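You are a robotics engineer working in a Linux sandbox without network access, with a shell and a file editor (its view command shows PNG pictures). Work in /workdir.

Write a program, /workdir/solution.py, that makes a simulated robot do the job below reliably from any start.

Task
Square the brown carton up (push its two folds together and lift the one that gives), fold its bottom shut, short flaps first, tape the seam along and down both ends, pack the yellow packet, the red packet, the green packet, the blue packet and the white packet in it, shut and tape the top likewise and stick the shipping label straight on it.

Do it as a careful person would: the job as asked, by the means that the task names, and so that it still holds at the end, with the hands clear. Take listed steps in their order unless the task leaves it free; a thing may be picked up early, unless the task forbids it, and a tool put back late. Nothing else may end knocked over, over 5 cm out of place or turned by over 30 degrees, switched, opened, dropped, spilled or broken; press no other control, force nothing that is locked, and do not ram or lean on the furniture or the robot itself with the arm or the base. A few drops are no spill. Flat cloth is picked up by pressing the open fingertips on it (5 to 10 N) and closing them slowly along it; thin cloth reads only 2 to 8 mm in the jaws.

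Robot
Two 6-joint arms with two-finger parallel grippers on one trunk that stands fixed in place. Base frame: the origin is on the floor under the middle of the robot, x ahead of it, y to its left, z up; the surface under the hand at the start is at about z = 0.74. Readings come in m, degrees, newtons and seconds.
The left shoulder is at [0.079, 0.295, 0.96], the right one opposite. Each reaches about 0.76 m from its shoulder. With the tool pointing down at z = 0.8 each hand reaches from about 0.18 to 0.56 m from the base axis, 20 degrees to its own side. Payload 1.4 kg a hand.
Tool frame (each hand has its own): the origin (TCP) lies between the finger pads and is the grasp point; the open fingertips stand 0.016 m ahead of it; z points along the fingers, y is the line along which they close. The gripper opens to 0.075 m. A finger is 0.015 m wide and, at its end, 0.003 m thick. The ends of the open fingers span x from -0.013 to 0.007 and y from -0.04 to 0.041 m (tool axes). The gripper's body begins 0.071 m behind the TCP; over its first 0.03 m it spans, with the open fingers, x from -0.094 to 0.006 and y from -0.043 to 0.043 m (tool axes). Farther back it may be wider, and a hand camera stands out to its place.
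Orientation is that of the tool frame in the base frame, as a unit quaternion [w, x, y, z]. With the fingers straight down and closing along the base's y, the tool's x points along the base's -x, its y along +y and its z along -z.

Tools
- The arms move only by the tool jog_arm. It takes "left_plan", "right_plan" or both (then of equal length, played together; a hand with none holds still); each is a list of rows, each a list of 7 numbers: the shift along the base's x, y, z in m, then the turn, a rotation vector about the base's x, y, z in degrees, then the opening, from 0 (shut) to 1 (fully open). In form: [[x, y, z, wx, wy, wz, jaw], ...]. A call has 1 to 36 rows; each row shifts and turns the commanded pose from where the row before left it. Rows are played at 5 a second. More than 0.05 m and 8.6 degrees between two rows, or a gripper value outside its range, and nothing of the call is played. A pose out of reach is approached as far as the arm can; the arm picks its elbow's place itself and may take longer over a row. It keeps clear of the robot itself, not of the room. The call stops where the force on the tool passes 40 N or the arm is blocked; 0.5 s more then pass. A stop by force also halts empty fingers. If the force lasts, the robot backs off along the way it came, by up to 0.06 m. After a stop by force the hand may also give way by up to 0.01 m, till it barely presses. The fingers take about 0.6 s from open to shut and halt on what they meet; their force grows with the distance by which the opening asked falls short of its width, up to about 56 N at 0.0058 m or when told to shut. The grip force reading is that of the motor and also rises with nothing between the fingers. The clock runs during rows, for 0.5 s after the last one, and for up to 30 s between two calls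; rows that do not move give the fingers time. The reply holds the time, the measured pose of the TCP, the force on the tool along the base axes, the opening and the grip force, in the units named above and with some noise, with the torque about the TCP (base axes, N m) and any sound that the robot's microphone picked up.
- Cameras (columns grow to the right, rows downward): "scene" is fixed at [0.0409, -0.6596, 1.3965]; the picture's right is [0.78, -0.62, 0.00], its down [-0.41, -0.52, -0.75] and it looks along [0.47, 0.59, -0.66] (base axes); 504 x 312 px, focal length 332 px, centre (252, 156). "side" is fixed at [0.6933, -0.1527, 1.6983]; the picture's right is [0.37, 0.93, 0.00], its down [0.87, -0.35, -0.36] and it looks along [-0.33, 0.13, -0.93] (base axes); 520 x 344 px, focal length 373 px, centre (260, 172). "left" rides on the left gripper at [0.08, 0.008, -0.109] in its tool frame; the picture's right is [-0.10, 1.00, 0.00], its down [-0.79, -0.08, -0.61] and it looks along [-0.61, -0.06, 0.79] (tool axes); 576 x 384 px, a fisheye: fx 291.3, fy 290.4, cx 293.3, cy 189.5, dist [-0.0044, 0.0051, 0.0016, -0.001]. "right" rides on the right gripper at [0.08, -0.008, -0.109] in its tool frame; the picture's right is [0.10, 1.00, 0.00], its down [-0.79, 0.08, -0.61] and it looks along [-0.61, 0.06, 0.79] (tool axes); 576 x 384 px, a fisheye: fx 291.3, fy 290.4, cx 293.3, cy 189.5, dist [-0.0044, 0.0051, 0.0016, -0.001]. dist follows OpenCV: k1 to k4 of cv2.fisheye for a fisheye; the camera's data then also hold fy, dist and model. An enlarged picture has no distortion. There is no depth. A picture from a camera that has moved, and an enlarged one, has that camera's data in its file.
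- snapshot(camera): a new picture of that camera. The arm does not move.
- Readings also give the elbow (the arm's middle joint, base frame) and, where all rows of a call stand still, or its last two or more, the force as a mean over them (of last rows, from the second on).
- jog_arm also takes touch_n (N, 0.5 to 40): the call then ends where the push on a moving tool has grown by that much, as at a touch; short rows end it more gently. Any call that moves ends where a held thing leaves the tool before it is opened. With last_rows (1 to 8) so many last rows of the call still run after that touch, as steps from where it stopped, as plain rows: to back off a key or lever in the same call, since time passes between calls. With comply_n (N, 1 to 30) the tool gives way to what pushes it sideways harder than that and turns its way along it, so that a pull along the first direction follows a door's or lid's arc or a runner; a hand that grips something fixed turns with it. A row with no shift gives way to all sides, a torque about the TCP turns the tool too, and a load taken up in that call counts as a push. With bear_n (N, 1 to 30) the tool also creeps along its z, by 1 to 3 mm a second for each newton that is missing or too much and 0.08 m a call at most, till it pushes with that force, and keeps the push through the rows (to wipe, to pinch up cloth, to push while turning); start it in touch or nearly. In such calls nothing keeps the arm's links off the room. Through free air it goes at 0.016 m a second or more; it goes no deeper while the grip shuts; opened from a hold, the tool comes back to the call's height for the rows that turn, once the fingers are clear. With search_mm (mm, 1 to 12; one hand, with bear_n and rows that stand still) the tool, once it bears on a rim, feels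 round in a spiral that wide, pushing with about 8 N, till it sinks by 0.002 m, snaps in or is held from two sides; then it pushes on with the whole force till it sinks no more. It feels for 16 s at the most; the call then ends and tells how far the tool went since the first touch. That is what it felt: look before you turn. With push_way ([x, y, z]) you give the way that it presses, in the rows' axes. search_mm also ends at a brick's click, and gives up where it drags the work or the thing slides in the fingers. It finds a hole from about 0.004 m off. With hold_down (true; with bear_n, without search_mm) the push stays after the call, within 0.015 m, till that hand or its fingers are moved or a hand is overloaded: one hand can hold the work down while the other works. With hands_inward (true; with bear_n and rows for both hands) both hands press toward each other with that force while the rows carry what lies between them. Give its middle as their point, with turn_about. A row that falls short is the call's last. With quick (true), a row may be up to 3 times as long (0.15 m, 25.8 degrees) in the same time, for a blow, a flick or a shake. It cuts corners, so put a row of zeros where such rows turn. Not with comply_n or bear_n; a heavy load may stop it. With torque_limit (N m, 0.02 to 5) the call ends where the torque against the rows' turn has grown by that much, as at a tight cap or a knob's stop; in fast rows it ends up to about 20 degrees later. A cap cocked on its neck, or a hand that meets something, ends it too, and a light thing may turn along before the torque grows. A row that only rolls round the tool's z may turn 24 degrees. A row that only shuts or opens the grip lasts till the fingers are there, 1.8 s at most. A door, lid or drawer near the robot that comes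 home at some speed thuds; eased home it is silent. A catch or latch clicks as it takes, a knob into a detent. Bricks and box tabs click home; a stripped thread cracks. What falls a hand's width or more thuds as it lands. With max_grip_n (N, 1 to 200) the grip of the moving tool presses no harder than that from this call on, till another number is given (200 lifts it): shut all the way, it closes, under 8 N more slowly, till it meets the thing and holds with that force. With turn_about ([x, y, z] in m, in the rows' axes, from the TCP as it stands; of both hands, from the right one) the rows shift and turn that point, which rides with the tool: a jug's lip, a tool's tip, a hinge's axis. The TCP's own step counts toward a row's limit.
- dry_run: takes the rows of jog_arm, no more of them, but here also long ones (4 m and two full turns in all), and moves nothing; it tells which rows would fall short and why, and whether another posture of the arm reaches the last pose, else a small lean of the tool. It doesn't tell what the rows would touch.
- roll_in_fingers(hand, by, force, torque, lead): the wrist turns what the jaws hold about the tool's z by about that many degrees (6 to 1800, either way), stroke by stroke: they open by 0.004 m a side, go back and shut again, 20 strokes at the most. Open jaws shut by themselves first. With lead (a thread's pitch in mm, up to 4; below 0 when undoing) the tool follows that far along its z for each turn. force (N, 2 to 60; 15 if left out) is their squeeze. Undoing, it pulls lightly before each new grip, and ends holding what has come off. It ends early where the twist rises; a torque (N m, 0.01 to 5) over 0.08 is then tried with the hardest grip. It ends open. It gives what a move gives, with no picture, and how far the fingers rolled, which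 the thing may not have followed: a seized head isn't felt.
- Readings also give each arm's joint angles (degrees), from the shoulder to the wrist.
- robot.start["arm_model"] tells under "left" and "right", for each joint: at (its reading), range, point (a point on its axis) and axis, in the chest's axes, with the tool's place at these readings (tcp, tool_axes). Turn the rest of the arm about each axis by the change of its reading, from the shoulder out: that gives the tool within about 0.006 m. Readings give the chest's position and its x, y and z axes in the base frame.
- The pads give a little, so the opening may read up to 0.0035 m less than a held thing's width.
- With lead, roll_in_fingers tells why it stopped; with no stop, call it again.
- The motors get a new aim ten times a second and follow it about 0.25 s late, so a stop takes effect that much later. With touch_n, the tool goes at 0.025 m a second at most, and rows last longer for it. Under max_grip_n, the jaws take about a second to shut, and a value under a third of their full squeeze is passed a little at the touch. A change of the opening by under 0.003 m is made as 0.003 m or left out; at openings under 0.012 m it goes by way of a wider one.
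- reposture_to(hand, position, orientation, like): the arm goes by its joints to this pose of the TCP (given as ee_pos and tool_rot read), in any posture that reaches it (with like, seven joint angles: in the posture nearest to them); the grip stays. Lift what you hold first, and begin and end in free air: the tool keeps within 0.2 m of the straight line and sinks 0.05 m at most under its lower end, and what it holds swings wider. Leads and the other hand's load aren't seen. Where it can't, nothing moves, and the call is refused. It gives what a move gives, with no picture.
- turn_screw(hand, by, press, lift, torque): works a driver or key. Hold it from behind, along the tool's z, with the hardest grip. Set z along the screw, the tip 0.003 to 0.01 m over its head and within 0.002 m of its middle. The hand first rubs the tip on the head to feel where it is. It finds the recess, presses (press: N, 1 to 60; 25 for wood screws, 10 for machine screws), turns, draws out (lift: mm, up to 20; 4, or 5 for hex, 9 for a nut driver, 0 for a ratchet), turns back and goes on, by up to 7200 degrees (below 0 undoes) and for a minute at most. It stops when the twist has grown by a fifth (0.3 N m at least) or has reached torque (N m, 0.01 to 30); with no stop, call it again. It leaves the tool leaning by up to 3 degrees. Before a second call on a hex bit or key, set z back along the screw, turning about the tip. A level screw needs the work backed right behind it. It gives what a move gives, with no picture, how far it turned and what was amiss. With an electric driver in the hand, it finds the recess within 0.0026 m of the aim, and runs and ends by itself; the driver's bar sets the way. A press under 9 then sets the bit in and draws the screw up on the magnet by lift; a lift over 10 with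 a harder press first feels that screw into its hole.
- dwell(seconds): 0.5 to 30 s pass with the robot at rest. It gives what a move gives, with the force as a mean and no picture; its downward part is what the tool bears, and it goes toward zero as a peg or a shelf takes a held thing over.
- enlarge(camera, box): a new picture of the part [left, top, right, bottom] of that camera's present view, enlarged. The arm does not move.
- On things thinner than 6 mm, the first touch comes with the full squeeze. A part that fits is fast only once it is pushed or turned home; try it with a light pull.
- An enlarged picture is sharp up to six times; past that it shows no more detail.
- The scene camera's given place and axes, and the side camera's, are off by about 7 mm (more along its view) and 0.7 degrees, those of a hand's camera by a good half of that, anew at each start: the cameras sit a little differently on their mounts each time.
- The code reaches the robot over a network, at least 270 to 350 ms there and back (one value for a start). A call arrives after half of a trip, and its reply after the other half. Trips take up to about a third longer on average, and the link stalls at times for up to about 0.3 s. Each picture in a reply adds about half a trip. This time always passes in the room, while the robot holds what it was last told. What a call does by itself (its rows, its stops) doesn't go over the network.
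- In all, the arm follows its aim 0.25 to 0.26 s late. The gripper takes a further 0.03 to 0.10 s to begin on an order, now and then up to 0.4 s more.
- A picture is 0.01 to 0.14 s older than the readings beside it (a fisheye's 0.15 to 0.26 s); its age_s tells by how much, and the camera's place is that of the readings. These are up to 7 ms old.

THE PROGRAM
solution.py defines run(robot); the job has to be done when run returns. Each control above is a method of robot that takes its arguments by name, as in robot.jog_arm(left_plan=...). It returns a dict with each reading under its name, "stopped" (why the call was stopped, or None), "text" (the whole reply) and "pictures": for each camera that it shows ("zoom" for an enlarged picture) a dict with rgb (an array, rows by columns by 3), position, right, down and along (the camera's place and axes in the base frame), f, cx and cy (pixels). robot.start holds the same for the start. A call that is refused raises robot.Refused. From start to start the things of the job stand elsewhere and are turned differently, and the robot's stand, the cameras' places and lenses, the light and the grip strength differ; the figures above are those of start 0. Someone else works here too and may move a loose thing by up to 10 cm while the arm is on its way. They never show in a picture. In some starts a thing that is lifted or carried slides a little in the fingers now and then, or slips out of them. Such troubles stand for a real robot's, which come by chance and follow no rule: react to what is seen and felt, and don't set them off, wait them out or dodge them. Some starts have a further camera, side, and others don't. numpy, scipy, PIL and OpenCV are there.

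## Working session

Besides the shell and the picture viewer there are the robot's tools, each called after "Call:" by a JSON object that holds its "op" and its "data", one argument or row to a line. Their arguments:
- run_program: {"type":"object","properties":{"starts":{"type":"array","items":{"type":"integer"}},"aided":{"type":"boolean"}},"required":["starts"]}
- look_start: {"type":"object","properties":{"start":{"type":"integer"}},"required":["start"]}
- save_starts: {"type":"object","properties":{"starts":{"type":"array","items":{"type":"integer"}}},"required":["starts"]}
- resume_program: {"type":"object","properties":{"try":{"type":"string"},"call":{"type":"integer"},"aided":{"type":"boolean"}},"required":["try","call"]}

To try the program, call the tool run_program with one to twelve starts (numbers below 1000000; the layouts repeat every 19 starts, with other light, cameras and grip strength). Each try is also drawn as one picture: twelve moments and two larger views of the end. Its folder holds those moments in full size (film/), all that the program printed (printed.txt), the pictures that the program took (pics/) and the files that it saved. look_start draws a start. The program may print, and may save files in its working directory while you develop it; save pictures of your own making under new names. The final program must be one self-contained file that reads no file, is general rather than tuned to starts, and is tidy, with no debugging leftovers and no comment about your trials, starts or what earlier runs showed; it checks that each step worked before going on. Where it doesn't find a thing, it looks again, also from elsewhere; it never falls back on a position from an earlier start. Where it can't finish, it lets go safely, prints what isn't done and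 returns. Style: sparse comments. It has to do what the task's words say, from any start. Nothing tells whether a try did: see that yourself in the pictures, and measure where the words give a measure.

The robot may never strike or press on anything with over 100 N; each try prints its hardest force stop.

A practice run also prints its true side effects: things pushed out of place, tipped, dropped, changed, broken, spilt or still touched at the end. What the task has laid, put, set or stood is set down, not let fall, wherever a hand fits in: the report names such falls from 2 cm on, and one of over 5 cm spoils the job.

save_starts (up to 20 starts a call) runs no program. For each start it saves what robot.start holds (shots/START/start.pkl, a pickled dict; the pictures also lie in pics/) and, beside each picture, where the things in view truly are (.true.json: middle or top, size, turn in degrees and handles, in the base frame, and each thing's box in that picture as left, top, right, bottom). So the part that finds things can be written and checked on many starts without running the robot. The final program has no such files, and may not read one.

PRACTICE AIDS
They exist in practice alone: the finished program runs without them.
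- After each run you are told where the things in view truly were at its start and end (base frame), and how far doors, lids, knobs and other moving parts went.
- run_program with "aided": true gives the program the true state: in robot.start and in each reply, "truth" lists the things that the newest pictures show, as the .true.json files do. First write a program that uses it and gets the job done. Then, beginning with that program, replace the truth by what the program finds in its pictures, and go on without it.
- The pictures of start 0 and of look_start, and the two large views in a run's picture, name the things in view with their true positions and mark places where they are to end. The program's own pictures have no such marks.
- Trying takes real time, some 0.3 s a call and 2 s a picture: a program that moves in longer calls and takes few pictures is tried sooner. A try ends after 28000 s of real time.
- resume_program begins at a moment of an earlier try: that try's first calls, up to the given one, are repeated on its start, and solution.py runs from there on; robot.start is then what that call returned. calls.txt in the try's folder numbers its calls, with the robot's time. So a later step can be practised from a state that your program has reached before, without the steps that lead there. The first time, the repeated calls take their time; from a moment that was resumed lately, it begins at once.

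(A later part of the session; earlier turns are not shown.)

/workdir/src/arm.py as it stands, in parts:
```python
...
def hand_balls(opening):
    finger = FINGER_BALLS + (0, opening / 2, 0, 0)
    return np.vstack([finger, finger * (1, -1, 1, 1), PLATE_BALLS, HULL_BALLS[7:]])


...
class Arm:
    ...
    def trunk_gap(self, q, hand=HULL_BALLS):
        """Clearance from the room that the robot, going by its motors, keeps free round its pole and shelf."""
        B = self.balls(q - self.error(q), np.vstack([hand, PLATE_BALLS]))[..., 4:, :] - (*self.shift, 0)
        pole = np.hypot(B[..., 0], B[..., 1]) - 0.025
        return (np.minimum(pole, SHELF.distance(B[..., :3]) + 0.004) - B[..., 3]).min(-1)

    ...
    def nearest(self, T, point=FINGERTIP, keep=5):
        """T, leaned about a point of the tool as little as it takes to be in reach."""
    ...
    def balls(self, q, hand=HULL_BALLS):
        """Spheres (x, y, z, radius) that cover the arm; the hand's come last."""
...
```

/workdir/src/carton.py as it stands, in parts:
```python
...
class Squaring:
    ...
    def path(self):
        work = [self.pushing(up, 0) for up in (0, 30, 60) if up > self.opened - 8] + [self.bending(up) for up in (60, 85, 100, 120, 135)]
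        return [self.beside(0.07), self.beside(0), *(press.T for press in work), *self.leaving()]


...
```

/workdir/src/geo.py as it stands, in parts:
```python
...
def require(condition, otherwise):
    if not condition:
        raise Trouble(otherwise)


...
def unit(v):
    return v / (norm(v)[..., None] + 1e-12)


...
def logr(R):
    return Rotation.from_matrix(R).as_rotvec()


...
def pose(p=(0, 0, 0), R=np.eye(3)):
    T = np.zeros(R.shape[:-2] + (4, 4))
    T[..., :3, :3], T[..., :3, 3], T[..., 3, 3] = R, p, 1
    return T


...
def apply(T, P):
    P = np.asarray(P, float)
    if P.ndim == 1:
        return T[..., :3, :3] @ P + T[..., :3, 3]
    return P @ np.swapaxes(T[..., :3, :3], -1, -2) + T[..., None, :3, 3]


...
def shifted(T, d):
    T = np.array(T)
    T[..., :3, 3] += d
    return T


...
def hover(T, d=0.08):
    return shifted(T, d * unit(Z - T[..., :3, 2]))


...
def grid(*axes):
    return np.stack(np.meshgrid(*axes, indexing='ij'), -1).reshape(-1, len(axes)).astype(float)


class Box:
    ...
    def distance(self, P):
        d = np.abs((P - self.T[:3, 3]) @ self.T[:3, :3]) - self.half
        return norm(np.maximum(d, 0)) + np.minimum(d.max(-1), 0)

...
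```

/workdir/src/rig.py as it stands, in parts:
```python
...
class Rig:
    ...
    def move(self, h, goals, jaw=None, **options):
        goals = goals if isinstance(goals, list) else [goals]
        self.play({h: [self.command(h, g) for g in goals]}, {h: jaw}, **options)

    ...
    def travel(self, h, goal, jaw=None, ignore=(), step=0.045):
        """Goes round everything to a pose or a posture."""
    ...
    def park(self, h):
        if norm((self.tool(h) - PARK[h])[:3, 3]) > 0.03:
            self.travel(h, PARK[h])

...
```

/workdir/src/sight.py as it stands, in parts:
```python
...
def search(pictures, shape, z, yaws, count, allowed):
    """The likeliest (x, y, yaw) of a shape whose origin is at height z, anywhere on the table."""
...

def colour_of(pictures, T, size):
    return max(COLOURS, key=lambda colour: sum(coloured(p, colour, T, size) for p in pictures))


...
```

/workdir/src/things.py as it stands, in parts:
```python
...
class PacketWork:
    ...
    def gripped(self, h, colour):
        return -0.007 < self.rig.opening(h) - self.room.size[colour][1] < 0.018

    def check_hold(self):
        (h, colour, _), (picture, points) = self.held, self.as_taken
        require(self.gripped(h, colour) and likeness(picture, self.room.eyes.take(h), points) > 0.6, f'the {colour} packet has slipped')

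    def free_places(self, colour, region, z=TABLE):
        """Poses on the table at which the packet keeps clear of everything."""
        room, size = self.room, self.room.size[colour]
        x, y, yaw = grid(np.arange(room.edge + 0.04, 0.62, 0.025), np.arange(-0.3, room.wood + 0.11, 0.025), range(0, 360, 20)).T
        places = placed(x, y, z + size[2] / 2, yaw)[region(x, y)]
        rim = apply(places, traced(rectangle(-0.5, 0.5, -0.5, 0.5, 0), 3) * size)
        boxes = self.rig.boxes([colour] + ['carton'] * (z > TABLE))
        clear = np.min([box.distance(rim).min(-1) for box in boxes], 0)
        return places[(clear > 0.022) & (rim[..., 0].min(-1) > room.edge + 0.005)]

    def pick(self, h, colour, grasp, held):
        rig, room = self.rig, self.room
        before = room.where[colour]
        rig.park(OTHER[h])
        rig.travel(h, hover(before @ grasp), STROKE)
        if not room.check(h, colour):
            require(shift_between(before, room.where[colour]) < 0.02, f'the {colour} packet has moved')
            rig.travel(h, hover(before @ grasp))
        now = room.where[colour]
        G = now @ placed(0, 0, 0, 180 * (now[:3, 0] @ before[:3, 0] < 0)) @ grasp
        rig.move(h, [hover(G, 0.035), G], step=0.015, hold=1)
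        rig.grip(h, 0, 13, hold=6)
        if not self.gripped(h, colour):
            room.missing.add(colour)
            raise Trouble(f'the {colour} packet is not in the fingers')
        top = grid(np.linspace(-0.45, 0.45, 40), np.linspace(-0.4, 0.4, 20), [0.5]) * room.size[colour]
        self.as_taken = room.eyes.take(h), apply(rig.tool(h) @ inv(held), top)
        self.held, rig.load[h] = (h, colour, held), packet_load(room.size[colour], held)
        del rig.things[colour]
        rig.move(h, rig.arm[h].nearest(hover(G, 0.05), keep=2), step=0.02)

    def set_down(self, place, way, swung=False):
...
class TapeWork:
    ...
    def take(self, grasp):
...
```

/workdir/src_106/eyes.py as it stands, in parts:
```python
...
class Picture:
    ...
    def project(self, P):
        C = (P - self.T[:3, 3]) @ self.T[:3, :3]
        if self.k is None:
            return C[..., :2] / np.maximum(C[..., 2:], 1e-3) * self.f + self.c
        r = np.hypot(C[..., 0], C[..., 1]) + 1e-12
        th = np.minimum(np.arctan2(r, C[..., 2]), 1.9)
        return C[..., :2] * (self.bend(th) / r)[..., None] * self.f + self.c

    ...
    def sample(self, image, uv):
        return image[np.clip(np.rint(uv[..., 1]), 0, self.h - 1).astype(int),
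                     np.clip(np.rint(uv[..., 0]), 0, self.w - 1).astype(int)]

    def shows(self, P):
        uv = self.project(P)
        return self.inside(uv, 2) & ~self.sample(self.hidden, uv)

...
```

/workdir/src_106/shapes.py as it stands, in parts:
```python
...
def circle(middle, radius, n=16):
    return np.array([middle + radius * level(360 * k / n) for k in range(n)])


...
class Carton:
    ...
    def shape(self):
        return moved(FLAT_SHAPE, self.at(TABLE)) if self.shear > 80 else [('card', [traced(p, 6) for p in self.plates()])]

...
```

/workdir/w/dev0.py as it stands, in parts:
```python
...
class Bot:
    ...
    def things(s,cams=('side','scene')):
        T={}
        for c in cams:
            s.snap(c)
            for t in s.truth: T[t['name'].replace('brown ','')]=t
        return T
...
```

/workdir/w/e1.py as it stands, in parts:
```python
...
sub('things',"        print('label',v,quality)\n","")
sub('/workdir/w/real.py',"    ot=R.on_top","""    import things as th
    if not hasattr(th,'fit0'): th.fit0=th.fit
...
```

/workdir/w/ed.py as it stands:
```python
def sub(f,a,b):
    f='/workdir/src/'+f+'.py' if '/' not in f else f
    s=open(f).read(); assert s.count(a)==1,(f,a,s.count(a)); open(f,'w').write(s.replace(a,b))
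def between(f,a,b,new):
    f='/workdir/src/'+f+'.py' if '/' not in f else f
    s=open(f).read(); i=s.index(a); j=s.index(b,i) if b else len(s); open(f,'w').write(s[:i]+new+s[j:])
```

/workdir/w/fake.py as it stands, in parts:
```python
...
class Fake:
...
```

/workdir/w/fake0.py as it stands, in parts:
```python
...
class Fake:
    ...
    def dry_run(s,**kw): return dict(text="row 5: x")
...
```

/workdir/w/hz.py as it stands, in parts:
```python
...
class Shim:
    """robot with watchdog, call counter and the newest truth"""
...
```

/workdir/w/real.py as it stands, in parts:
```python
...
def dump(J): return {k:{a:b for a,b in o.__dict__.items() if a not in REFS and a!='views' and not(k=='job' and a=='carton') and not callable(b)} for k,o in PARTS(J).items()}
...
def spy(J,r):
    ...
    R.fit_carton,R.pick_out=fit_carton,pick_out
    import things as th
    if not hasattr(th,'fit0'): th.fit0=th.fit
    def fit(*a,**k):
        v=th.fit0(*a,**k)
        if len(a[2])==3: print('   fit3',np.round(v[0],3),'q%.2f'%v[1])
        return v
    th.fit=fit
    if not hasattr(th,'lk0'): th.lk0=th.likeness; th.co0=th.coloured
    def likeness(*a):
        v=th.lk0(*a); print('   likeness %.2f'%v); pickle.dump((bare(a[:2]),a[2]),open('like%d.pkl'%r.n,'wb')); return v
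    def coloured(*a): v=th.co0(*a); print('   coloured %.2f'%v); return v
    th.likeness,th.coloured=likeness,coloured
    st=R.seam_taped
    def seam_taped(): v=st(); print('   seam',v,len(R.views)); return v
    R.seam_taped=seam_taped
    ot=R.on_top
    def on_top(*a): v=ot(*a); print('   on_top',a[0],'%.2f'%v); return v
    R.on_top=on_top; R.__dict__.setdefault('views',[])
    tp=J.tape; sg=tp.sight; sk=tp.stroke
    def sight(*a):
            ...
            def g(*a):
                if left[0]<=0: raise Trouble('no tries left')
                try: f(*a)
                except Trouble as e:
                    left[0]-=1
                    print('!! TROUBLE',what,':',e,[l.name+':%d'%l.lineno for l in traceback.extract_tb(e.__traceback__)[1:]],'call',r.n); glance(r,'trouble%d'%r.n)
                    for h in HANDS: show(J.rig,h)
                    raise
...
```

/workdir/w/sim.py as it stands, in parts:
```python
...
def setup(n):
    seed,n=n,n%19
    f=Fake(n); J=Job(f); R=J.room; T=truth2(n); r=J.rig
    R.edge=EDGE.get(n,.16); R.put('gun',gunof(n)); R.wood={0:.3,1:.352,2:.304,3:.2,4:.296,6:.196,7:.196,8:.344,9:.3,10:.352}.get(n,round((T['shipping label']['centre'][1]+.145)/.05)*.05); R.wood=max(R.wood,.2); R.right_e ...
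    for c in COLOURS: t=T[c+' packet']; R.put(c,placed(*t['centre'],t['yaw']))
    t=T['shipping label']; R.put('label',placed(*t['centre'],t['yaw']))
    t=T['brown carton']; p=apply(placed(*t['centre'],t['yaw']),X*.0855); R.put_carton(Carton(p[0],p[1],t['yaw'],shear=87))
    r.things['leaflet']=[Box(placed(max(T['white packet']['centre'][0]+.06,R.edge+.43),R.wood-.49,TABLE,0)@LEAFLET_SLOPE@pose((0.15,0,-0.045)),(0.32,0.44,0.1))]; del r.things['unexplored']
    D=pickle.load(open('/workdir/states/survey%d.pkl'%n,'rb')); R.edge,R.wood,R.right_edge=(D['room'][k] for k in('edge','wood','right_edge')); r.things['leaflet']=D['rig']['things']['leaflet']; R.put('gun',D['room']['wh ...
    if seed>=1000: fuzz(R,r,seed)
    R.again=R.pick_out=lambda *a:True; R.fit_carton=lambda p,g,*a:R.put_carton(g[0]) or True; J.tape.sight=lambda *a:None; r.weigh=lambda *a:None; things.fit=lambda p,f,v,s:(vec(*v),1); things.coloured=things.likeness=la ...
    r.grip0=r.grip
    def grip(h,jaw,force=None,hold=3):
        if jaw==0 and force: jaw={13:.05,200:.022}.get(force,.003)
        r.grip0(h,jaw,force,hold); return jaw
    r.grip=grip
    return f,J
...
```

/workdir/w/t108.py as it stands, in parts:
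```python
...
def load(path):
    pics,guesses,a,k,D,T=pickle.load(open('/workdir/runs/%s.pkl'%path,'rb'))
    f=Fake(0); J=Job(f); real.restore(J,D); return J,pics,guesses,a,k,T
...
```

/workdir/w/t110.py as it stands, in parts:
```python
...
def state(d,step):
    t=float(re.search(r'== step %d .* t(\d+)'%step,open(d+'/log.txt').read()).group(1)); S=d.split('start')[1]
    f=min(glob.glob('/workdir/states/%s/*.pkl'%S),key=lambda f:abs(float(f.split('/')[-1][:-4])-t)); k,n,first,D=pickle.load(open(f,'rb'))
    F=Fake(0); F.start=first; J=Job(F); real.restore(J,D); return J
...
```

Call:
{"op": "resume_program", "data": {
  "try": "106_start50",
  "call": 485,
  "aided": true
}}

```text
start 50: the program ran to its end; ended at 1406 s after 271 calls; force stops 0; side effects: ct yellow is still touched; picture: runs/111_start50/film.png
truly, at the start (base frame, m): brown carton middle [0.331, -0.112, 0.742], turned -69.0 degrees; yellow packet middle [0.237, 0.094, 0.757], turned -118.0 degrees; brown carton inside top [0.289, -0.128, 0.828], turned -69.0 degrees; red packet middle [0.251, 0.258, 0.757], turned -127.0 degrees; green packet middle [0.381, 0.134, 0.757], turned -98.0 degrees; blue packet middle [0.445, 0.249, 0.757], turned -7.0 degrees; white packet middle [0.458, 0.118, 0.757], turned -93.0 degrees; shipping label middle [0.6, 0.171, 0.815], turned -116.0 degrees; brown carton left wall middle [0.318, -0.08, 0.749], turned to 2.0 degrees (shut 90.0, open 0.0); brown carton left bottom flap middle [0.234, -0.112, 0.749], turned to 0.0 degrees (shut 90.0, open 0.0); brown carton left top flap middle [0.402, -0.047, 0.749], turned to 0.0 degrees (shut 90.0, open 0.0); brown carton front bottom flap middle [0.243, -0.146, 0.742], turned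 to 0.0 degrees (shut 90.0, open 0.0); brown carton front top flap middle [0.418, -0.079, 0.742], turned to 0.0 degrees (shut 90.0, open 0.0); brown carton back wall middle [0.392, -0.271, 0.752], turned to 178.0 degrees (shut 90.0, open 0.0); brown carton back bottom flap middle [0.304, -0.305, 0.752], turned to 0.0 degrees (shut 90.0, open 0.0); brown carton back top flap middle [0.479, -0.237, 0.752], turned to 0.0 degrees (shut 90.0, open 0.0)
truly, at the end (base frame, m): brown carton middle [0.489, -0.105, 0.792], turned -41.0 degrees; yellow packet middle [0.487, -0.201, 0.967], turned 137.0 degrees; brown carton inside top [0.432, -0.17, 0.748], turned -41.0 degrees; red packet middle [0.251, 0.258, 0.757], turned -127.0 degrees; green packet middle [0.381, 0.134, 0.757], turned -98.0 degrees; blue packet middle [0.445, 0.249, 0.757], turned -7.0 degrees; white packet middle [0.458, 0.118, 0.757], turned -93.0 degrees; shipping label middle [0.6, 0.171, 0.815], turned -116.0 degrees; brown carton front top flap middle [0.488, -0.106, 0.886], turned to 1.5 degrees (shut 90.0, open 0.0); brown carton right top flap middle [0.525, -0.251, 0.882], turned to -0.0 degrees (shut 90.0, open 0.0); brown carton back top flap middle [0.377, -0.237, 0.886], turned to 0.7 degrees (shut 90.0, open 0.0); brown carton left top flap middle [0.341, -0.092, 0.882], turned to 1.2 degrees (shut 90.0, open 0.0); brown carton right wall middle [0.525, -0.251, 0.792], turned to 89.5 degrees (shut 90.0, open 0.0); brown carton back wall middle [0.376, -0.237, 0.792], turned to 90.5 degrees (shut 90.0, open 0.0); brown carton right bottom flap middle [0.492, -0.223, 0.746], turned to 89.9 degrees (shut 90.0, open 0.0); brown carton front bottom flap middle [0.461, -0.138, 0.742], turned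 to 90.1 degrees (shut 90.0, open 0.0)
truly, parts that move: brown carton left wall turns from 90 (shut) to 0 (open) degrees: 2 at the start, 2 to 135 on the way, 89.5 at the end; brown carton left bottom flap turns from 90 (shut) to 0 (open) degrees: 0 at the start, 0 to 116 on the way, 89.9 at the end; brown carton left top flap turns from 90 (shut) to 0 (open) degrees: 0 at the start, 0 to 2 on the way, 1.2 at the end; brown carton front bottom flap turns from 90 (shut) to 0 (open) degrees: 0 at the start, -0.7 to 90.3 on the way, 90.1 at the end; brown carton front top flap turns from 90 (shut) to 0 (open) degrees: 0 at the start, -7.7 to 5.4 on the way, 1.5 at the end; brown carton back wall turns from 90 (shut) to 0 (open) degrees: 178 at the start, 45 to 178 on the way, 90.5 at the end; brown carton back bottom flap turns from 90 (shut) to 0 (open) degrees: 0 at the start, -7.6 to 90.3 on the way, 90.1 at the end; brown carton back top flap turns from 90 (shut) to 0 (open) degrees: 0 at the start, -3.5 to 3.2 on the way, 0.7 at the end
```

```bash
cd /workdir; ./lc . . 90 220 | grep -v -E '^ t[0-9]+ [lr] p'
```

```text
state /workdir/states/50/942.4.pkl 942.4
 #495 see yellow True [0.236 0.096] err[-1 2 0] dyaw-0.4
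 likeness 0.91
 #522 see yellow True [0.227 0.105] err[-3 2 0] dyaw-0.2
 >> 1011s ["right hand out of reach, approached as far as the arm can: row 6 (row 6: the arm would meet the robot's body; short by 0.004 m and 0.0 degrees)"]
!! TROUBLE packing the yellow packet : right hand out of reach, approached as far as the arm can: row 6 (row 6: the arm would meet the robot's body; short by 0.004 m and 0.0 degrees) ['pack:86', 'pack:186', 'slipping:7',
 #541 fit True q0.92 (0.434 -0.172 -40 sh0 SF e4 n2 f1) err[ 1 -1 1] dyaw0.7 bW=90 lW=90
 #545 see yellow True [0.227 0.105] err[-3 2 0] dyaw-0.4
 slipped yellow [0.231, 0.097, 0.82] tilt 1 [0.802, 0.837] at 0.0
 likeness -0.06
!! TROUBLE packing the yellow packet : the yellow packet has slipped ['pack:86', 'pack:195', 'check_hold:56', 'require:27'] call 560
 aim [ 0.279 -0.05 0.757]
 laid yellow [0.276, -0.054, 0.757] tilt 0 [0.74, 0.774] at 0.0
 #581 fit True q0.94 (0.431 -0.170 -40 sh0 SF e4 n-1 f5) err[-2 1 1] dyaw0.5 bW=90 lW=90 rW=90
 #594 see yellow True [ 0.274 -0.053] err[-2 1 0] dyaw0.2
 #598 see yellow True [ 0.277 -0.054] err[1 0 0] dyaw0.5
 likeness -0.07
!! TROUBLE packing the yellow packet : the yellow packet has slipped ['pack:86', 'pack:195', 'check_hold:56', 'require:27'] call 608
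 aim [0.304 0. 0.757]
 laid yellow [0.303, -0.003, 0.757] tilt 0 [0.74, 0.774] at 0.0
 #629 fit True q0.89 (0.436 -0.178 -41 sh0 SF e9 n5 f-1) err[ 3 -7 1] dyaw0.4 bW=90 lW=90 rW=90
 #648 see yellow True [ 0.302 -0.003] err[-1 0 0] dyaw1.8
 #652 see yellow False 
 #658 see yellow False 
 #658 see yellow True [0.259 0.077] err[-2 1 0] dyaw1.7
!! TROUBLE packing the yellow packet : the yellow packet has moved ['pack:86', 'pack:186', 'slipping:7', 'pick:74', 'require:27'] call 658
 #669 fit True q0.91 (0.434 -0.171 -40 sh0 SF e8 n2 f2) err[1 0 1] dyaw0.8 bW=90 lW=90
 #673 see yellow True [0.26 0.077] err[-1 1 0] dyaw0.6
 likeness 0.98
 #700 see yellow True [0.25 0.07] err[-2 1 0] dyaw0.2
!! TROUBLE packing the yellow packet : stopped in row 5 (right hand): the held thing left the tool; the commanded pose is now the measured one ['pack:86', 'pack:192', 'travel:232', 'play:112'] call 706
 #723 fit True q0.94 (0.434 -0.174 -42 sh0 SF e9 n-0 f4) err[ 2 -2 1] dyaw-1.3 bW=90 lW=90
 #738 see yellow True [0.297 0.045] err[0 1 0] dyaw1.4
 #742 see yellow True [0.297 0.044] err[0 0 0] dyaw0.6
 likeness -0.06
!! TROUBLE packing the yellow packet : the yellow packet has slipped ['pack:86', 'pack:195', 'check_hold:56', 'require:27'] call 752
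 now (0.434 -0.174 -42 sh0 SF e9 n-0 f4) err[ 1 -4 1] dyaw-1.3 bW=90 rW=90
STOPPED at step 9
```

```bash
cd /workdir; grep -A2 -m1 "TROUBLE.*robot's body" runs/111_start50/log.txt | cut -c1-330; cd w; cat > t124.py <<'E'
from t110 import *
d=sorted(glob.glob('/workdir/runs/'+sys.argv[1]+'*'))[0]; ims=[]
for f in sorted(glob.glob(d+'/like*.pkl')):
    if sys.argv[2:] and f.split('like')[-1][:-4] not in sys.argv[2:]: continue
    (a,b),pts=pickle.load(open(f,'rb')); uv=a.project(pts[a.shows(pts)]); row=[]
    for p in (a,b):
        im=p.rgb[...,::-1].copy()
        for u in uv[::3]: cv2.circle(im,tuple(map(int,u)),1,(255,0,0),-1)
        row.append(cv2.resize(im[:300,120:470],None,fx=.7,fy=.7))
    print(f[-8:],len(uv),likeness(a,b,pts)); ims.append(np.vstack(row))
cv2.imwrite('/tmp/a.jpg',np.hstack(ims))
E
python3 t124.py 111
```

```text
!! TROUBLE packing the yellow packet : right hand out of reach, approached as far as the arm can: row 6 (row 6: the arm would meet the robot's body; short by 0.004 m and 0.0 degrees) ['pack:86', 'pack:186', 'slipping:7', 'pick:78', 'move:116', 'play:112'] call 523
   t1011 l p[0.272 0.47  0.998] e[0. 0. 0.] er0.0 F[ 0.  -0.5 -0.6] o0.0714 g0 q[-32   9  92  79  90 -32]
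   t1011 r p[0.231 0.078 0.781] e[0. 0. 0.] er0.0 F[ 0.6 -0.2  3.6] o0.0749 g0 q[ 64  38 102  24  78 -35]
e515.pkl 734 0.9087163536118626
e559.pkl 755 -0.0623544539677447
e607.pkl 749 -0.07264045303751801
e693.pkl 735 0.9785028843863827
e751.pkl 754 -0.062140851986090935
```

View /tmp/a.jpg

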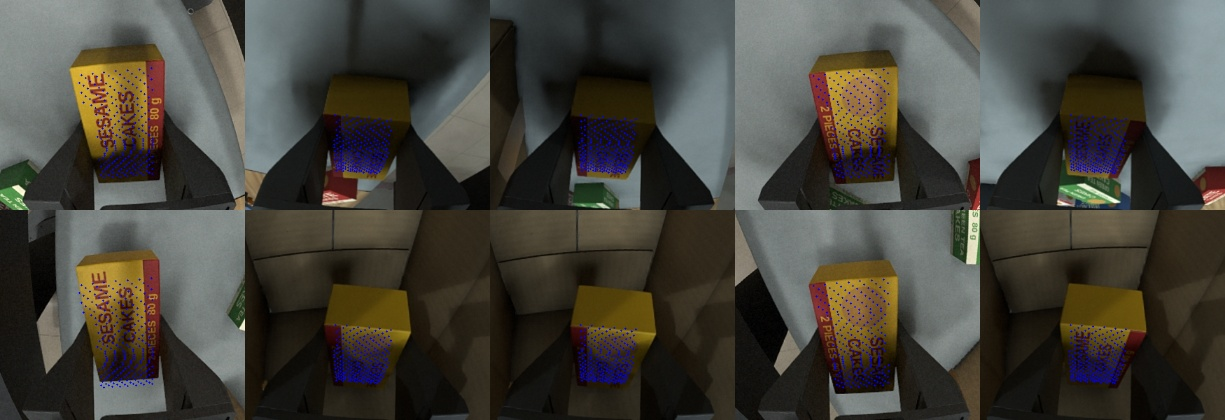

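```bash
cd /workdir; cat > /tmp/e.py <<'E'
from ed import *
between('sight','def likeness(','def colour_of(','''def print_at(picture, points):
    """The fine pattern that a picture shows at these points, as a unit vector."""
    light = np.log(np.float32(picture.rgb) + 10)
    fine = cv2.GaussianBlur(light, (0, 0), 2) - cv2.GaussianBlur(light, (0, 0), 7)
    values = picture.sample(fine, picture.project(points))
    return unit((values - values.mean(-2, keepdims=True)).reshape(*points.shape[:-2], -1))


''')
between('things','    def check_hold(','    def free_places(','''    def print_in_fingers(self, play=np.eye(4)):
        h, colour, held = self.held
        top = grid(np.linspace(-0.36, 0.36, 30), np.linspace(-0.38, 0.38, 20), [0.5]) * self.room.size[colour]
        picture = self.room.eyes.take(h)
        return print_at(picture, apply(picture.T @ inv(self.room.eyes.mount[h]) @ play @ inv(held), top))

    def check_hold(self):
        """The print has to show where it did when the packet was taken, but for a little play."""
        h, colour, _ = self.held
        steps = np.linspace(-0.006, 0.006, 7)
        play = np.array([pose((x, y, z), rot(Y, a)) for x, y, z, a in grid(steps, steps[2:5], steps[1:], range(-12, 13, 3))])
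        require(self.gripped(h, colour) and (self.print_in_fingers(play) @ self.as_taken).max() > 0.6, f'the {colour} packet has slipped')

''')
between('things','        top = grid(np.linspace(-0.45','        self.held, rig.load[h] = (h, colour, held)','')
sub('things','''        del rig.things[colour]
        rig.move(h, rig.arm[h].nearest(hover(G, 0.05)''','''        del rig.things[colour]
        self.as_taken = self.print_in_fingers()
        rig.move(h, rig.arm[h].nearest(hover(G, 0.05)''')
E
cd w; PYTHONPATH=. python3 /tmp/e.py; cat > t125.py <<'E'
from t110 import *
J=state('/workdir/runs/106_start50',9); P=J.packets; E=J.room.eyes
L=[]
for f in sorted(glob.glob('/workdir/runs/11[01]*/like*.pkl')):
    (a,b),pts=pickle.load(open(f,'rb')); h=a.name
    G=pts.reshape(40,20,3); x=unit(G[-1,0]-G[0,0]); y=unit(G[0,-1]-G[0,0]); T=pose(pts.mean(0)-np.cross(x,y)*.017,np.column_stack([x,y,np.cross(x,y)]))
    held=inv(T)@a.T@inv(E.mount[h]); L.append((f,a,b,h,held))
steps=np.linspace(-0.006,0.006,7)
play=np.array([pose((x,y,z),rot(Y,a)) for x,y,z,a in grid(steps,steps[2:5],steps[1:],range(-12,13,3))]); V=grid(steps,steps[2:5],steps[1:],range(-12,13,3))
for f,a,b,h,held in L:
    P.held=(h,'red',held); E.take=lambda h:a; ref=P.print_in_fingers(); out=[]
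    for _,_,c,h2,_ in L:
        E.take=lambda h:c; t0=time.time(); s=P.print_in_fingers(play)@ref; out.append(s.max())
        if c is b: me=(s.max().round(2),V[s.argmax()]*(1000,1000,1000,1))
    print(f[14:17],f[-7:-4],h[0],held[:3,3].round(3),*me,np.round(out,2),'%.2f'%(time.time()-t0))
E
python3 t125.py
```

```text
110 613 l [ 0.002 -0.     0.013] 0.95 [0. 0. 0. 0.] [0.95 0.1  0.73 0.11 0.32 0.2  0.21 0.16 0.15 0.05 0.08] 0.09
110 629 r [-0.024 -0.     0.009] 0.96 [0. 0. 0. 0.] [0.07 0.96 0.05 0.7  0.1  0.22 0.09 0.09 0.09 0.11 0.11] 0.09
110 649 l [-0.    -0.     0.008] 0.96 [0. 0. 0. 0.] [0.73 0.06 0.96 0.14 0.21 0.16 0.21 0.16 0.15 0.03 0.1 ] 0.09
110 665 r [-0.024  0.     0.009] 0.97 [0. 0. 0. 0.] [0.07 0.69 0.07 0.97 0.07 0.15 0.06 0.12 0.14 0.13 0.11] 0.10
110 697 l [-0.    -0.002  0.009] 0.94 [0. 0. 0. 0.] [0.32 0.08 0.25 0.08 0.94 0.07 0.44 0.14 0.14 0.03 0.21] 0.10
110 713 r [0.    0.    0.009] 0.94 [0. 0. 0. 0.] [0.21 0.14 0.17 0.15 0.15 0.94 0.16 0.25 0.25 0.16 0.16] 0.10
111 515 l [ 0.    -0.001  0.008] 0.52 [6. 0. 6. 0.] [0.25 0.1  0.26 0.17 0.56 0.1  0.52 0.1  0.09 0.02 0.17] 0.09
111 559 r [-0.024 -0.     0.009] 0.66 [0. 0. 0. 0.] [0.26 0.1  0.3  0.21 0.28 0.32 0.28 0.66 0.66 0.28 0.15] 0.09
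111 607 r [-0.023 -0.     0.009] 0.73 [0. 0. 0. 0.] [0.25 0.19 0.3  0.26 0.25 0.39 0.24 0.68 0.73 0.28 0.14] 0.09
111 693 l [-0.001  0.001  0.008] 0.84 [0. 0. 0. 0.] [0.09 0.12 0.07 0.12 0.09 0.13 0.13 0.07 0.06 0.84 0.19] 0.10
111 751 r [0.024 0.    0.009] 0.79 [0. 0. 0. 0.] [0.18 0.13 0.14 0.12 0.22 0.16 0.26 0.03 0.04 0.21 0.79] 0.10
```

```bash
cd /workdir; sed -i 's/@ self.as_taken).max() > 0.6/@ self.as_taken).max() > 0.42/' src/things.py; cat > /tmp/e.py <<'E'
from ed import *
between('/workdir/w/real.py',"    if not hasattr(th,'lk0')","    def coloured(","""    if not hasattr(th,'co0'): th.co0=th.coloured
    P=J.packets; pf=P.print_in_fingers
    def print_in_fingers(*a):
        v=pf(*a)
        if a: print('   likeness %.2f'%(v@P.as_taken).max(),P.held[:2],(1000*P.held[2][:3,3]).round())
        return v
    P.print_in_fingers=print_in_fingers
""")
sub('/workdir/w/real.py',"th.likeness,th.coloured=likeness,coloured","th.coloured=coloured")
sub('/workdir/w/sim.py',"things.coloured=things.likeness=lambda *a:1;","things.coloured=lambda *a:1; J.packets.print_in_fingers=lambda *a:np.ones(1);")
E
cd w; PYTHONPATH=. python3 /tmp/e.py; cd ..; cat > solution.py <<'E'
import sys; sys.path.insert(0,'/workdir/w')
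from real import *
def run(robot):
    r=Shim(robot,1200); rig=Rig(r); rig.things['u']=UNEXPLORED; g=np.random.default_rng(1); out=[]
    for h in HANDS:
        arm=rig.arm[h]; arm.error=lambda q:0*q
        rig.park(OTHER[h]); rig.travel(h,pose((.3,0,.92),DOWN)); T0=rig.sent[h]
        q=g.uniform((20,-10,60,-40,40,-110),(85,70,160,80,140,110),(400000,6)); T=arm.fk(q)
        q=q[(T[:,2,2]<-.5)&(T[:,2,3]>.76)&(T[:,2,3]<.9)&(T[:,0,3]<.38)&(T[:,0,3]>.17)&(np.abs(T[:,1,3])<.25)][:6000]
        gp=arm.trunk_gap(q,np.vstack([HULL_BALLS,hand_balls(.075)])); q=q[(gp>-.012)&(gp<.012)][:250]
        for x in q:
            T=arm.fk(x); M=shifted(T,X*.04); rows=[[*map(float,(b-a)[:3,3]),*map(float,np.degrees(logr(b[:3,:3]@a[:3,:3].T))),1.] for a,b in((T0,M),(M,T))]
            try: t=robot.dry_run(**{h+'_plan':rows})['text']
            except robot.Refused as e: t='REF %s'%e
            dog.pet(); out.append((h,x,t))
    pickle.dump(out,open('dry.pkl','wb'))
    for o in out[:12]: print(o[2][:260])
E
```

```text
(no output)
```

Call:
{"op": "run_program", "data": {
  "starts": [0],
  "aided": true
}}

```text
start 0: the program ran to its end; ended at 195 s after 504 calls; force stops 0; side effects: none; picture: runs/112_start0/film.png
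truly, at the start (base frame, m): brown carton middle [0.377, -0.099, 0.742], turned -89.0 degrees; yellow packet middle [0.328, 0.108, 0.757], turned 93.0 degrees; brown carton inside top [0.332, -0.1, 0.828], turned -89.0 degrees; red packet middle [0.227, 0.166, 0.757], turned 83.0 degrees; green packet middle [0.424, 0.13, 0.757], turned -78.0 degrees; blue packet middle [0.408, 0.246, 0.757], turned 23.0 degrees; white packet middle [0.558, 0.033, 0.757], turned -92.0 degrees; shipping label middle [0.582, 0.194, 0.815], turned -97.0 degrees; brown carton left bottom flap middle [0.286, -0.066, 0.749], turned to 0.0 degrees (shut 90.0, open 0.0); brown carton front bottom flap middle [0.283, -0.101, 0.742], turned to 0.0 degrees (shut 90.0, open 0.0); brown carton left wall middle [0.376, -0.064, 0.749], turned to 2.0 degrees (shut 90.0, open 0.0); brown carton back bottom flap middle [0.286, -0.271, 0.752], turned to 0.0 degrees (shut 90.0, open 0.0); brown carton left top flap middle [0.466, -0.062, 0.749], turned to 0.0 degrees (shut 90.0, open 0.0); label feeder middle [0.608, 0.191, 0.777], turned -97.0 degrees; brown carton front top flap middle [0.471, -0.097, 0.742], turned to 0.0 degrees (shut 90.0, open 0.0); brown carton back wall middle [0.38, -0.269, 0.752], turned to 178.0 degrees (shut 90.0, open 0.0)
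truly, at the end (base frame, m): brown carton middle [0.377, -0.099, 0.742], turned -89.0 degrees; yellow packet middle [0.328, 0.108, 0.757], turned 93.0 degrees; brown carton inside top [0.332, -0.1, 0.828], turned -89.0 degrees; red packet middle [0.227, 0.166, 0.757], turned 83.0 degrees; green packet middle [0.424, 0.13, 0.757], turned -78.0 degrees; blue packet middle [0.408, 0.246, 0.757], turned 23.0 degrees; white packet middle [0.558, 0.033, 0.757], turned -92.0 degrees; shipping label middle [0.582, 0.194, 0.815], turned -97.0 degrees; brown carton left bottom flap middle [0.286, -0.066, 0.749], turned to 0.0 degrees (shut 90.0, open 0.0); brown carton left wall middle [0.376, -0.064, 0.749], turned to 2.0 degrees (shut 90.0, open 0.0); brown carton front bottom flap middle [0.283, -0.101, 0.742], turned to 0.0 degrees (shut 90.0, open 0.0); brown carton left top flap middle [0.466, -0.062, 0.749], turned to 0.0 degrees (shut 90.0, open 0.0); brown carton front top flap middle [0.471, -0.097, 0.742], turned to 0.0 degrees (shut 90.0, open 0.0); black pommel middle [0.443, 0.498, 0.754], turned 180.0 degrees; guide bush middle [0.443, 0.56, 0.749], turned -90.0 degrees; brown carton back bottom flap middle [0.286, -0.271, 0.752], turned to 0.0 degrees (shut 90.0, open 0.0)
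truly, parts that move: brown carton left bottom flap turns from 90 (shut) to 0 (open) degrees: 0 at the start, 0 to 0 on the way, 0 at the end; brown carton front bottom flap turns from 90 (shut) to 0 (open) degrees: 0 at the start, 0 to 0 on the way, 0 at the end; brown carton left wall turns from 90 (shut) to 0 (open) degrees: 2 at the start, 2 to 2 on the way, 2 at the end; brown carton back bottom flap turns from 90 (shut) to 0 (open) degrees: 0 at the start, 0 to 0 on the way, 0 at the end; brown carton left top flap turns from 90 (shut) to 0 (open) degrees: 0 at the start, 0 to 0 on the way, 0 at the end; brown carton front top flap turns from 90 (shut) to 0 (open) degrees: 0 at the start, 0 to 0 on the way, 0 at the end; brown carton back wall turns from 90 (shut) to 0 (open) degrees: 178 at the start, 178 to 178 on the way, 178 at the end
```

```bash
cd $(/workdir/last); cat log.txt | cut -c1-260; cat printed.txt | tail -5
```

```text
left hand would fall short: row 1, 2 (row 1: the arm would meet the robot's body; short by 0.009 m and 2.0 degrees; no clear posture reaches the last pose from here)
left hand would fall short: row 2 (row 2: the arm would meet the robot's body; short by 0.004 m and 0.0 degrees; no clear posture reaches the last pose from here; it does with the tool turned by [-15.0, 18.0, 19.0] degrees about the base axes)
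every row is in reach
left hand would fall short: row 2 (row 2: the arm would meet the robot's body; short by 0.004 m and 0.0 degrees; no clear posture reaches the last pose from here; it does with the tool turned by [-26.0, 9.0, 11.0] degrees about the base axes)
left hand would fall short: row 2 (row 2: the arm would meet the robot's body; short by 0.022 m and 0.0 degrees; no clear posture reaches the last pose from here; it does with the tool turned by [11.0, 10.0, 2.0] degrees about the base axes)
every row is in reach
every row is in reach
left hand would fall short: row 2 (row 2: the arm would meet the robot's body; short by 0.009 m and 0.0 degrees; no clear posture reaches the last pose from here; it does with the tool turned by [-9.0, 8.0, -8.0] degrees about the base axes)
every row is in reach
left hand would fall short: row 1, 2 (row 1: joint 6 at its end (1 is at the shoulder); short by 0.087 m and 94.0 degrees; no clear posture reaches the last pose from here)
every row is in reach
every row is in reach
```

```bash
cd /workdir/w; cat > t126.py <<'E'
from t110 import *
D=pickle.load(open('/workdir/runs/112_start0/dry.pkl','rb')); rig=Rig(Fake(0))
rows=[]
hand=np.vstack([HULL_BALLS,hand_balls(.075)])
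for h,q,t in D:
    if 'every row' in t: bad=0
    elif re.search(r"short: row 2 \(row 2: the arm would meet the robot's body",t): bad=1
    else: continue
    B=rig.arm[h].balls(q,hand); g=SHELF.distance(B[:,:3])-B[:,3]; rows.append((bad,g,B,h,q))
bad=np.array([r[0] for r in rows])>0; G=np.array([r[1] for r in rows]); print(len(rows),bad.sum())
k=G.argmin(1); m=G.min(1)*1000
for j in np.unique(k):
    s=k==j; print(j,hand[j-15].round(3) if j>=15 else '',s.sum(),'ok',np.sort(m[s&~bad]).round()[:6],'bad',np.sort(m[s&bad]).round()[::-1][:8])
pickle.dump(rows,open('/tmp/rows.pkl','wb'))
E
python3 t126.py
```

```text
476 213
14  6 ok [-13.  -1.  -0.   5.   7.] bad [-15.]
15 [0.    0.    0.008 0.008] 12 ok [-9. -6. -5. -4. -4. -2.] bad []
17 [-0.02   0.    -0.035  0.03 ] 2 ok [0.] bad [-15.]
18 [-0.02   0.025 -0.07   0.03 ] 2 ok [-1.] bad [-9.]
19 [-0.02  -0.025 -0.07   0.03 ] 4 ok [-3. -2. -1.] bad [-2.]
20 [-0.07   0.025 -0.07   0.028] 4 ok [1. 1. 3.] bad [-16.]
21 [-0.07  -0.025 -0.07   0.028] 5 ok [1. 1. 2.] bad [-7. -9.]
22 [-0.044  0.    -0.11   0.033] 2 ok [] bad [-1. -6.]
23 [-0.044  0.    -0.145  0.036] 4 ok [-14.  -8.   4.] bad [-10.]
25 [ 0.05  0.   -0.12  0.01] 2 ok [-14.   1.] bad []
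26 [ 0.085  0.    -0.12   0.017] 119 ok [-12. -11. -11.  -8.  -7.  -6.] bad [ 1. -1. -1. -4. -4. -5. -6. -7.]
27 [0.004 0.04  0.013 0.002] 45 ok [-16. -12. -11. -10. -10.  -9.] bad [ -2.  -3.  -4.  -6.  -7.  -8.  -9. -11.]
28 [-0.005  0.04   0.013  0.002] 18 ok [-3.  1.  1.  1.  3.  4.] bad [ -1.  -2.  -6.  -8.  -9. -10. -11. -13.]
29 [0.003 0.041 0.002 0.004] 4 ok [3.] bad [-6. -8. -9.]
30 [-0.015  0.041  0.002  0.004] 5 ok [-0.  6.  6.  8.] bad [-10.]
31 [ 0.002  0.042 -0.011  0.004] 2 ok [-2.  6.] bad []
33 [-0.027  0.042 -0.011  0.004] 4 ok [-5. -3. -0.  5.] bad []
34 [-0.001  0.044 -0.026  0.007] 18 ok [-5. -5.  1.  2.  6.  6.] bad [-4. -5. -6. -6. -7. -7. -8. -9.]
36 [-0.039  0.044 -0.026  0.007] 6 ok [-0.  3.] bad [ -9. -11. -13. -16.]
37 [-0.003  0.047 -0.043  0.01 ] 13 ok [-1.  4.  5.  7.] bad [ -3.  -7.  -8.  -9.  -9. -11. -12. -12.]
38 [-0.03   0.047 -0.043  0.01 ] 1 ok [-6.] bad []
39 [-0.057  0.047 -0.043  0.01 ] 11 ok [-3.  1.  2.  4.] bad [ -7.  -7.  -8. -10. -10. -14. -14.]
40 [-0.005  0.048 -0.061  0.011] 16 ok [4. 6. 6.] bad [-1. -3. -3. -3. -4. -5. -7. -8.]
41 [-0.032  0.048 -0.061  0.011] 1 ok [] bad [-1.]
43 [-0.083  0.048 -0.061  0.011] 18 ok [-3. -2.  5.  5.  5.  7.] bad [ 0.  0. -1. -1. -2. -6. -8. -8.]
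44 [ 0.004 -0.04   0.013  0.002] 38 ok [-13. -12. -10.  -7.  -4.  -4.] bad [ -6.  -6.  -7.  -7.  -7.  -7.  -8. -10.]
45 [-0.005 -0.04   0.013  0.002] 13 ok [-8. -4. -1. -0.  0.  7.] bad [ -5.  -6.  -9.  -9. -10. -16.]
46 [ 0.003 -0.041  0.002  0.004] 2 ok [-2.] bad [-12.]
47 [-0.015 -0.041  0.002  0.004] 6 ok [-0.] bad [ -6.  -8. -10. -10. -12.]
48 [ 0.002 -0.042 -0.011  0.004] 7 ok [-5. -4. -3. -3.  4.] bad [-13. -14.]
50 [-0.027 -0.042 -0.011  0.004] 4 ok [-2.  8.] bad [ -3. -14.]
51 [-0.001 -0.044 -0.026  0.007] 7 ok [3. 3. 8.] bad [ -3.  -5.  -6. -10.]
53 [-0.039 -0.044 -0.026  0.007] 8 ok [-7. -2.  0.  1.  5.] bad [ -8. -13. -16.]
54 [-0.003 -0.047 -0.043  0.01 ] 6 ok [2. 6. 6. 8.] bad [ -6. -10.]
55 [-0.03  -0.047 -0.043  0.01 ] 1 ok [] bad [-10.]
56 [-0.057 -0.047 -0.043  0.01 ] 7 ok [-5.  1.  2.] bad [ -7.  -9. -12. -12.]
57 [-0.005 -0.048 -0.061  0.011] 18 ok [3. 4. 6.] bad [-1. -3. -3. -3. -4. -4. -7. -7.]
59 [-0.058 -0.048 -0.061  0.011] 2 ok [-1.] bad [-6.]
60 [-0.083 -0.048 -0.061  0.011] 20 ok [2. 2. 4. 5. 5. 7.] bad [  5.   4.   0.  -1.  -3.  -7.  -9. -10.]
61 [-0.005 -0.032 -0.08   0.012] 2 ok [-0.] bad [-6.]
63 [-0.005  0.032 -0.08   0.012] 1 ok [] bad [-6.]
67 [-0.083 -0.032 -0.08   0.012] 5 ok [-0.  3.] bad [  1.  -9. -15.]
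69 [-0.083  0.032 -0.08   0.012] 5 ok [2. 5.] bad [ 3. -2. -3.]
```

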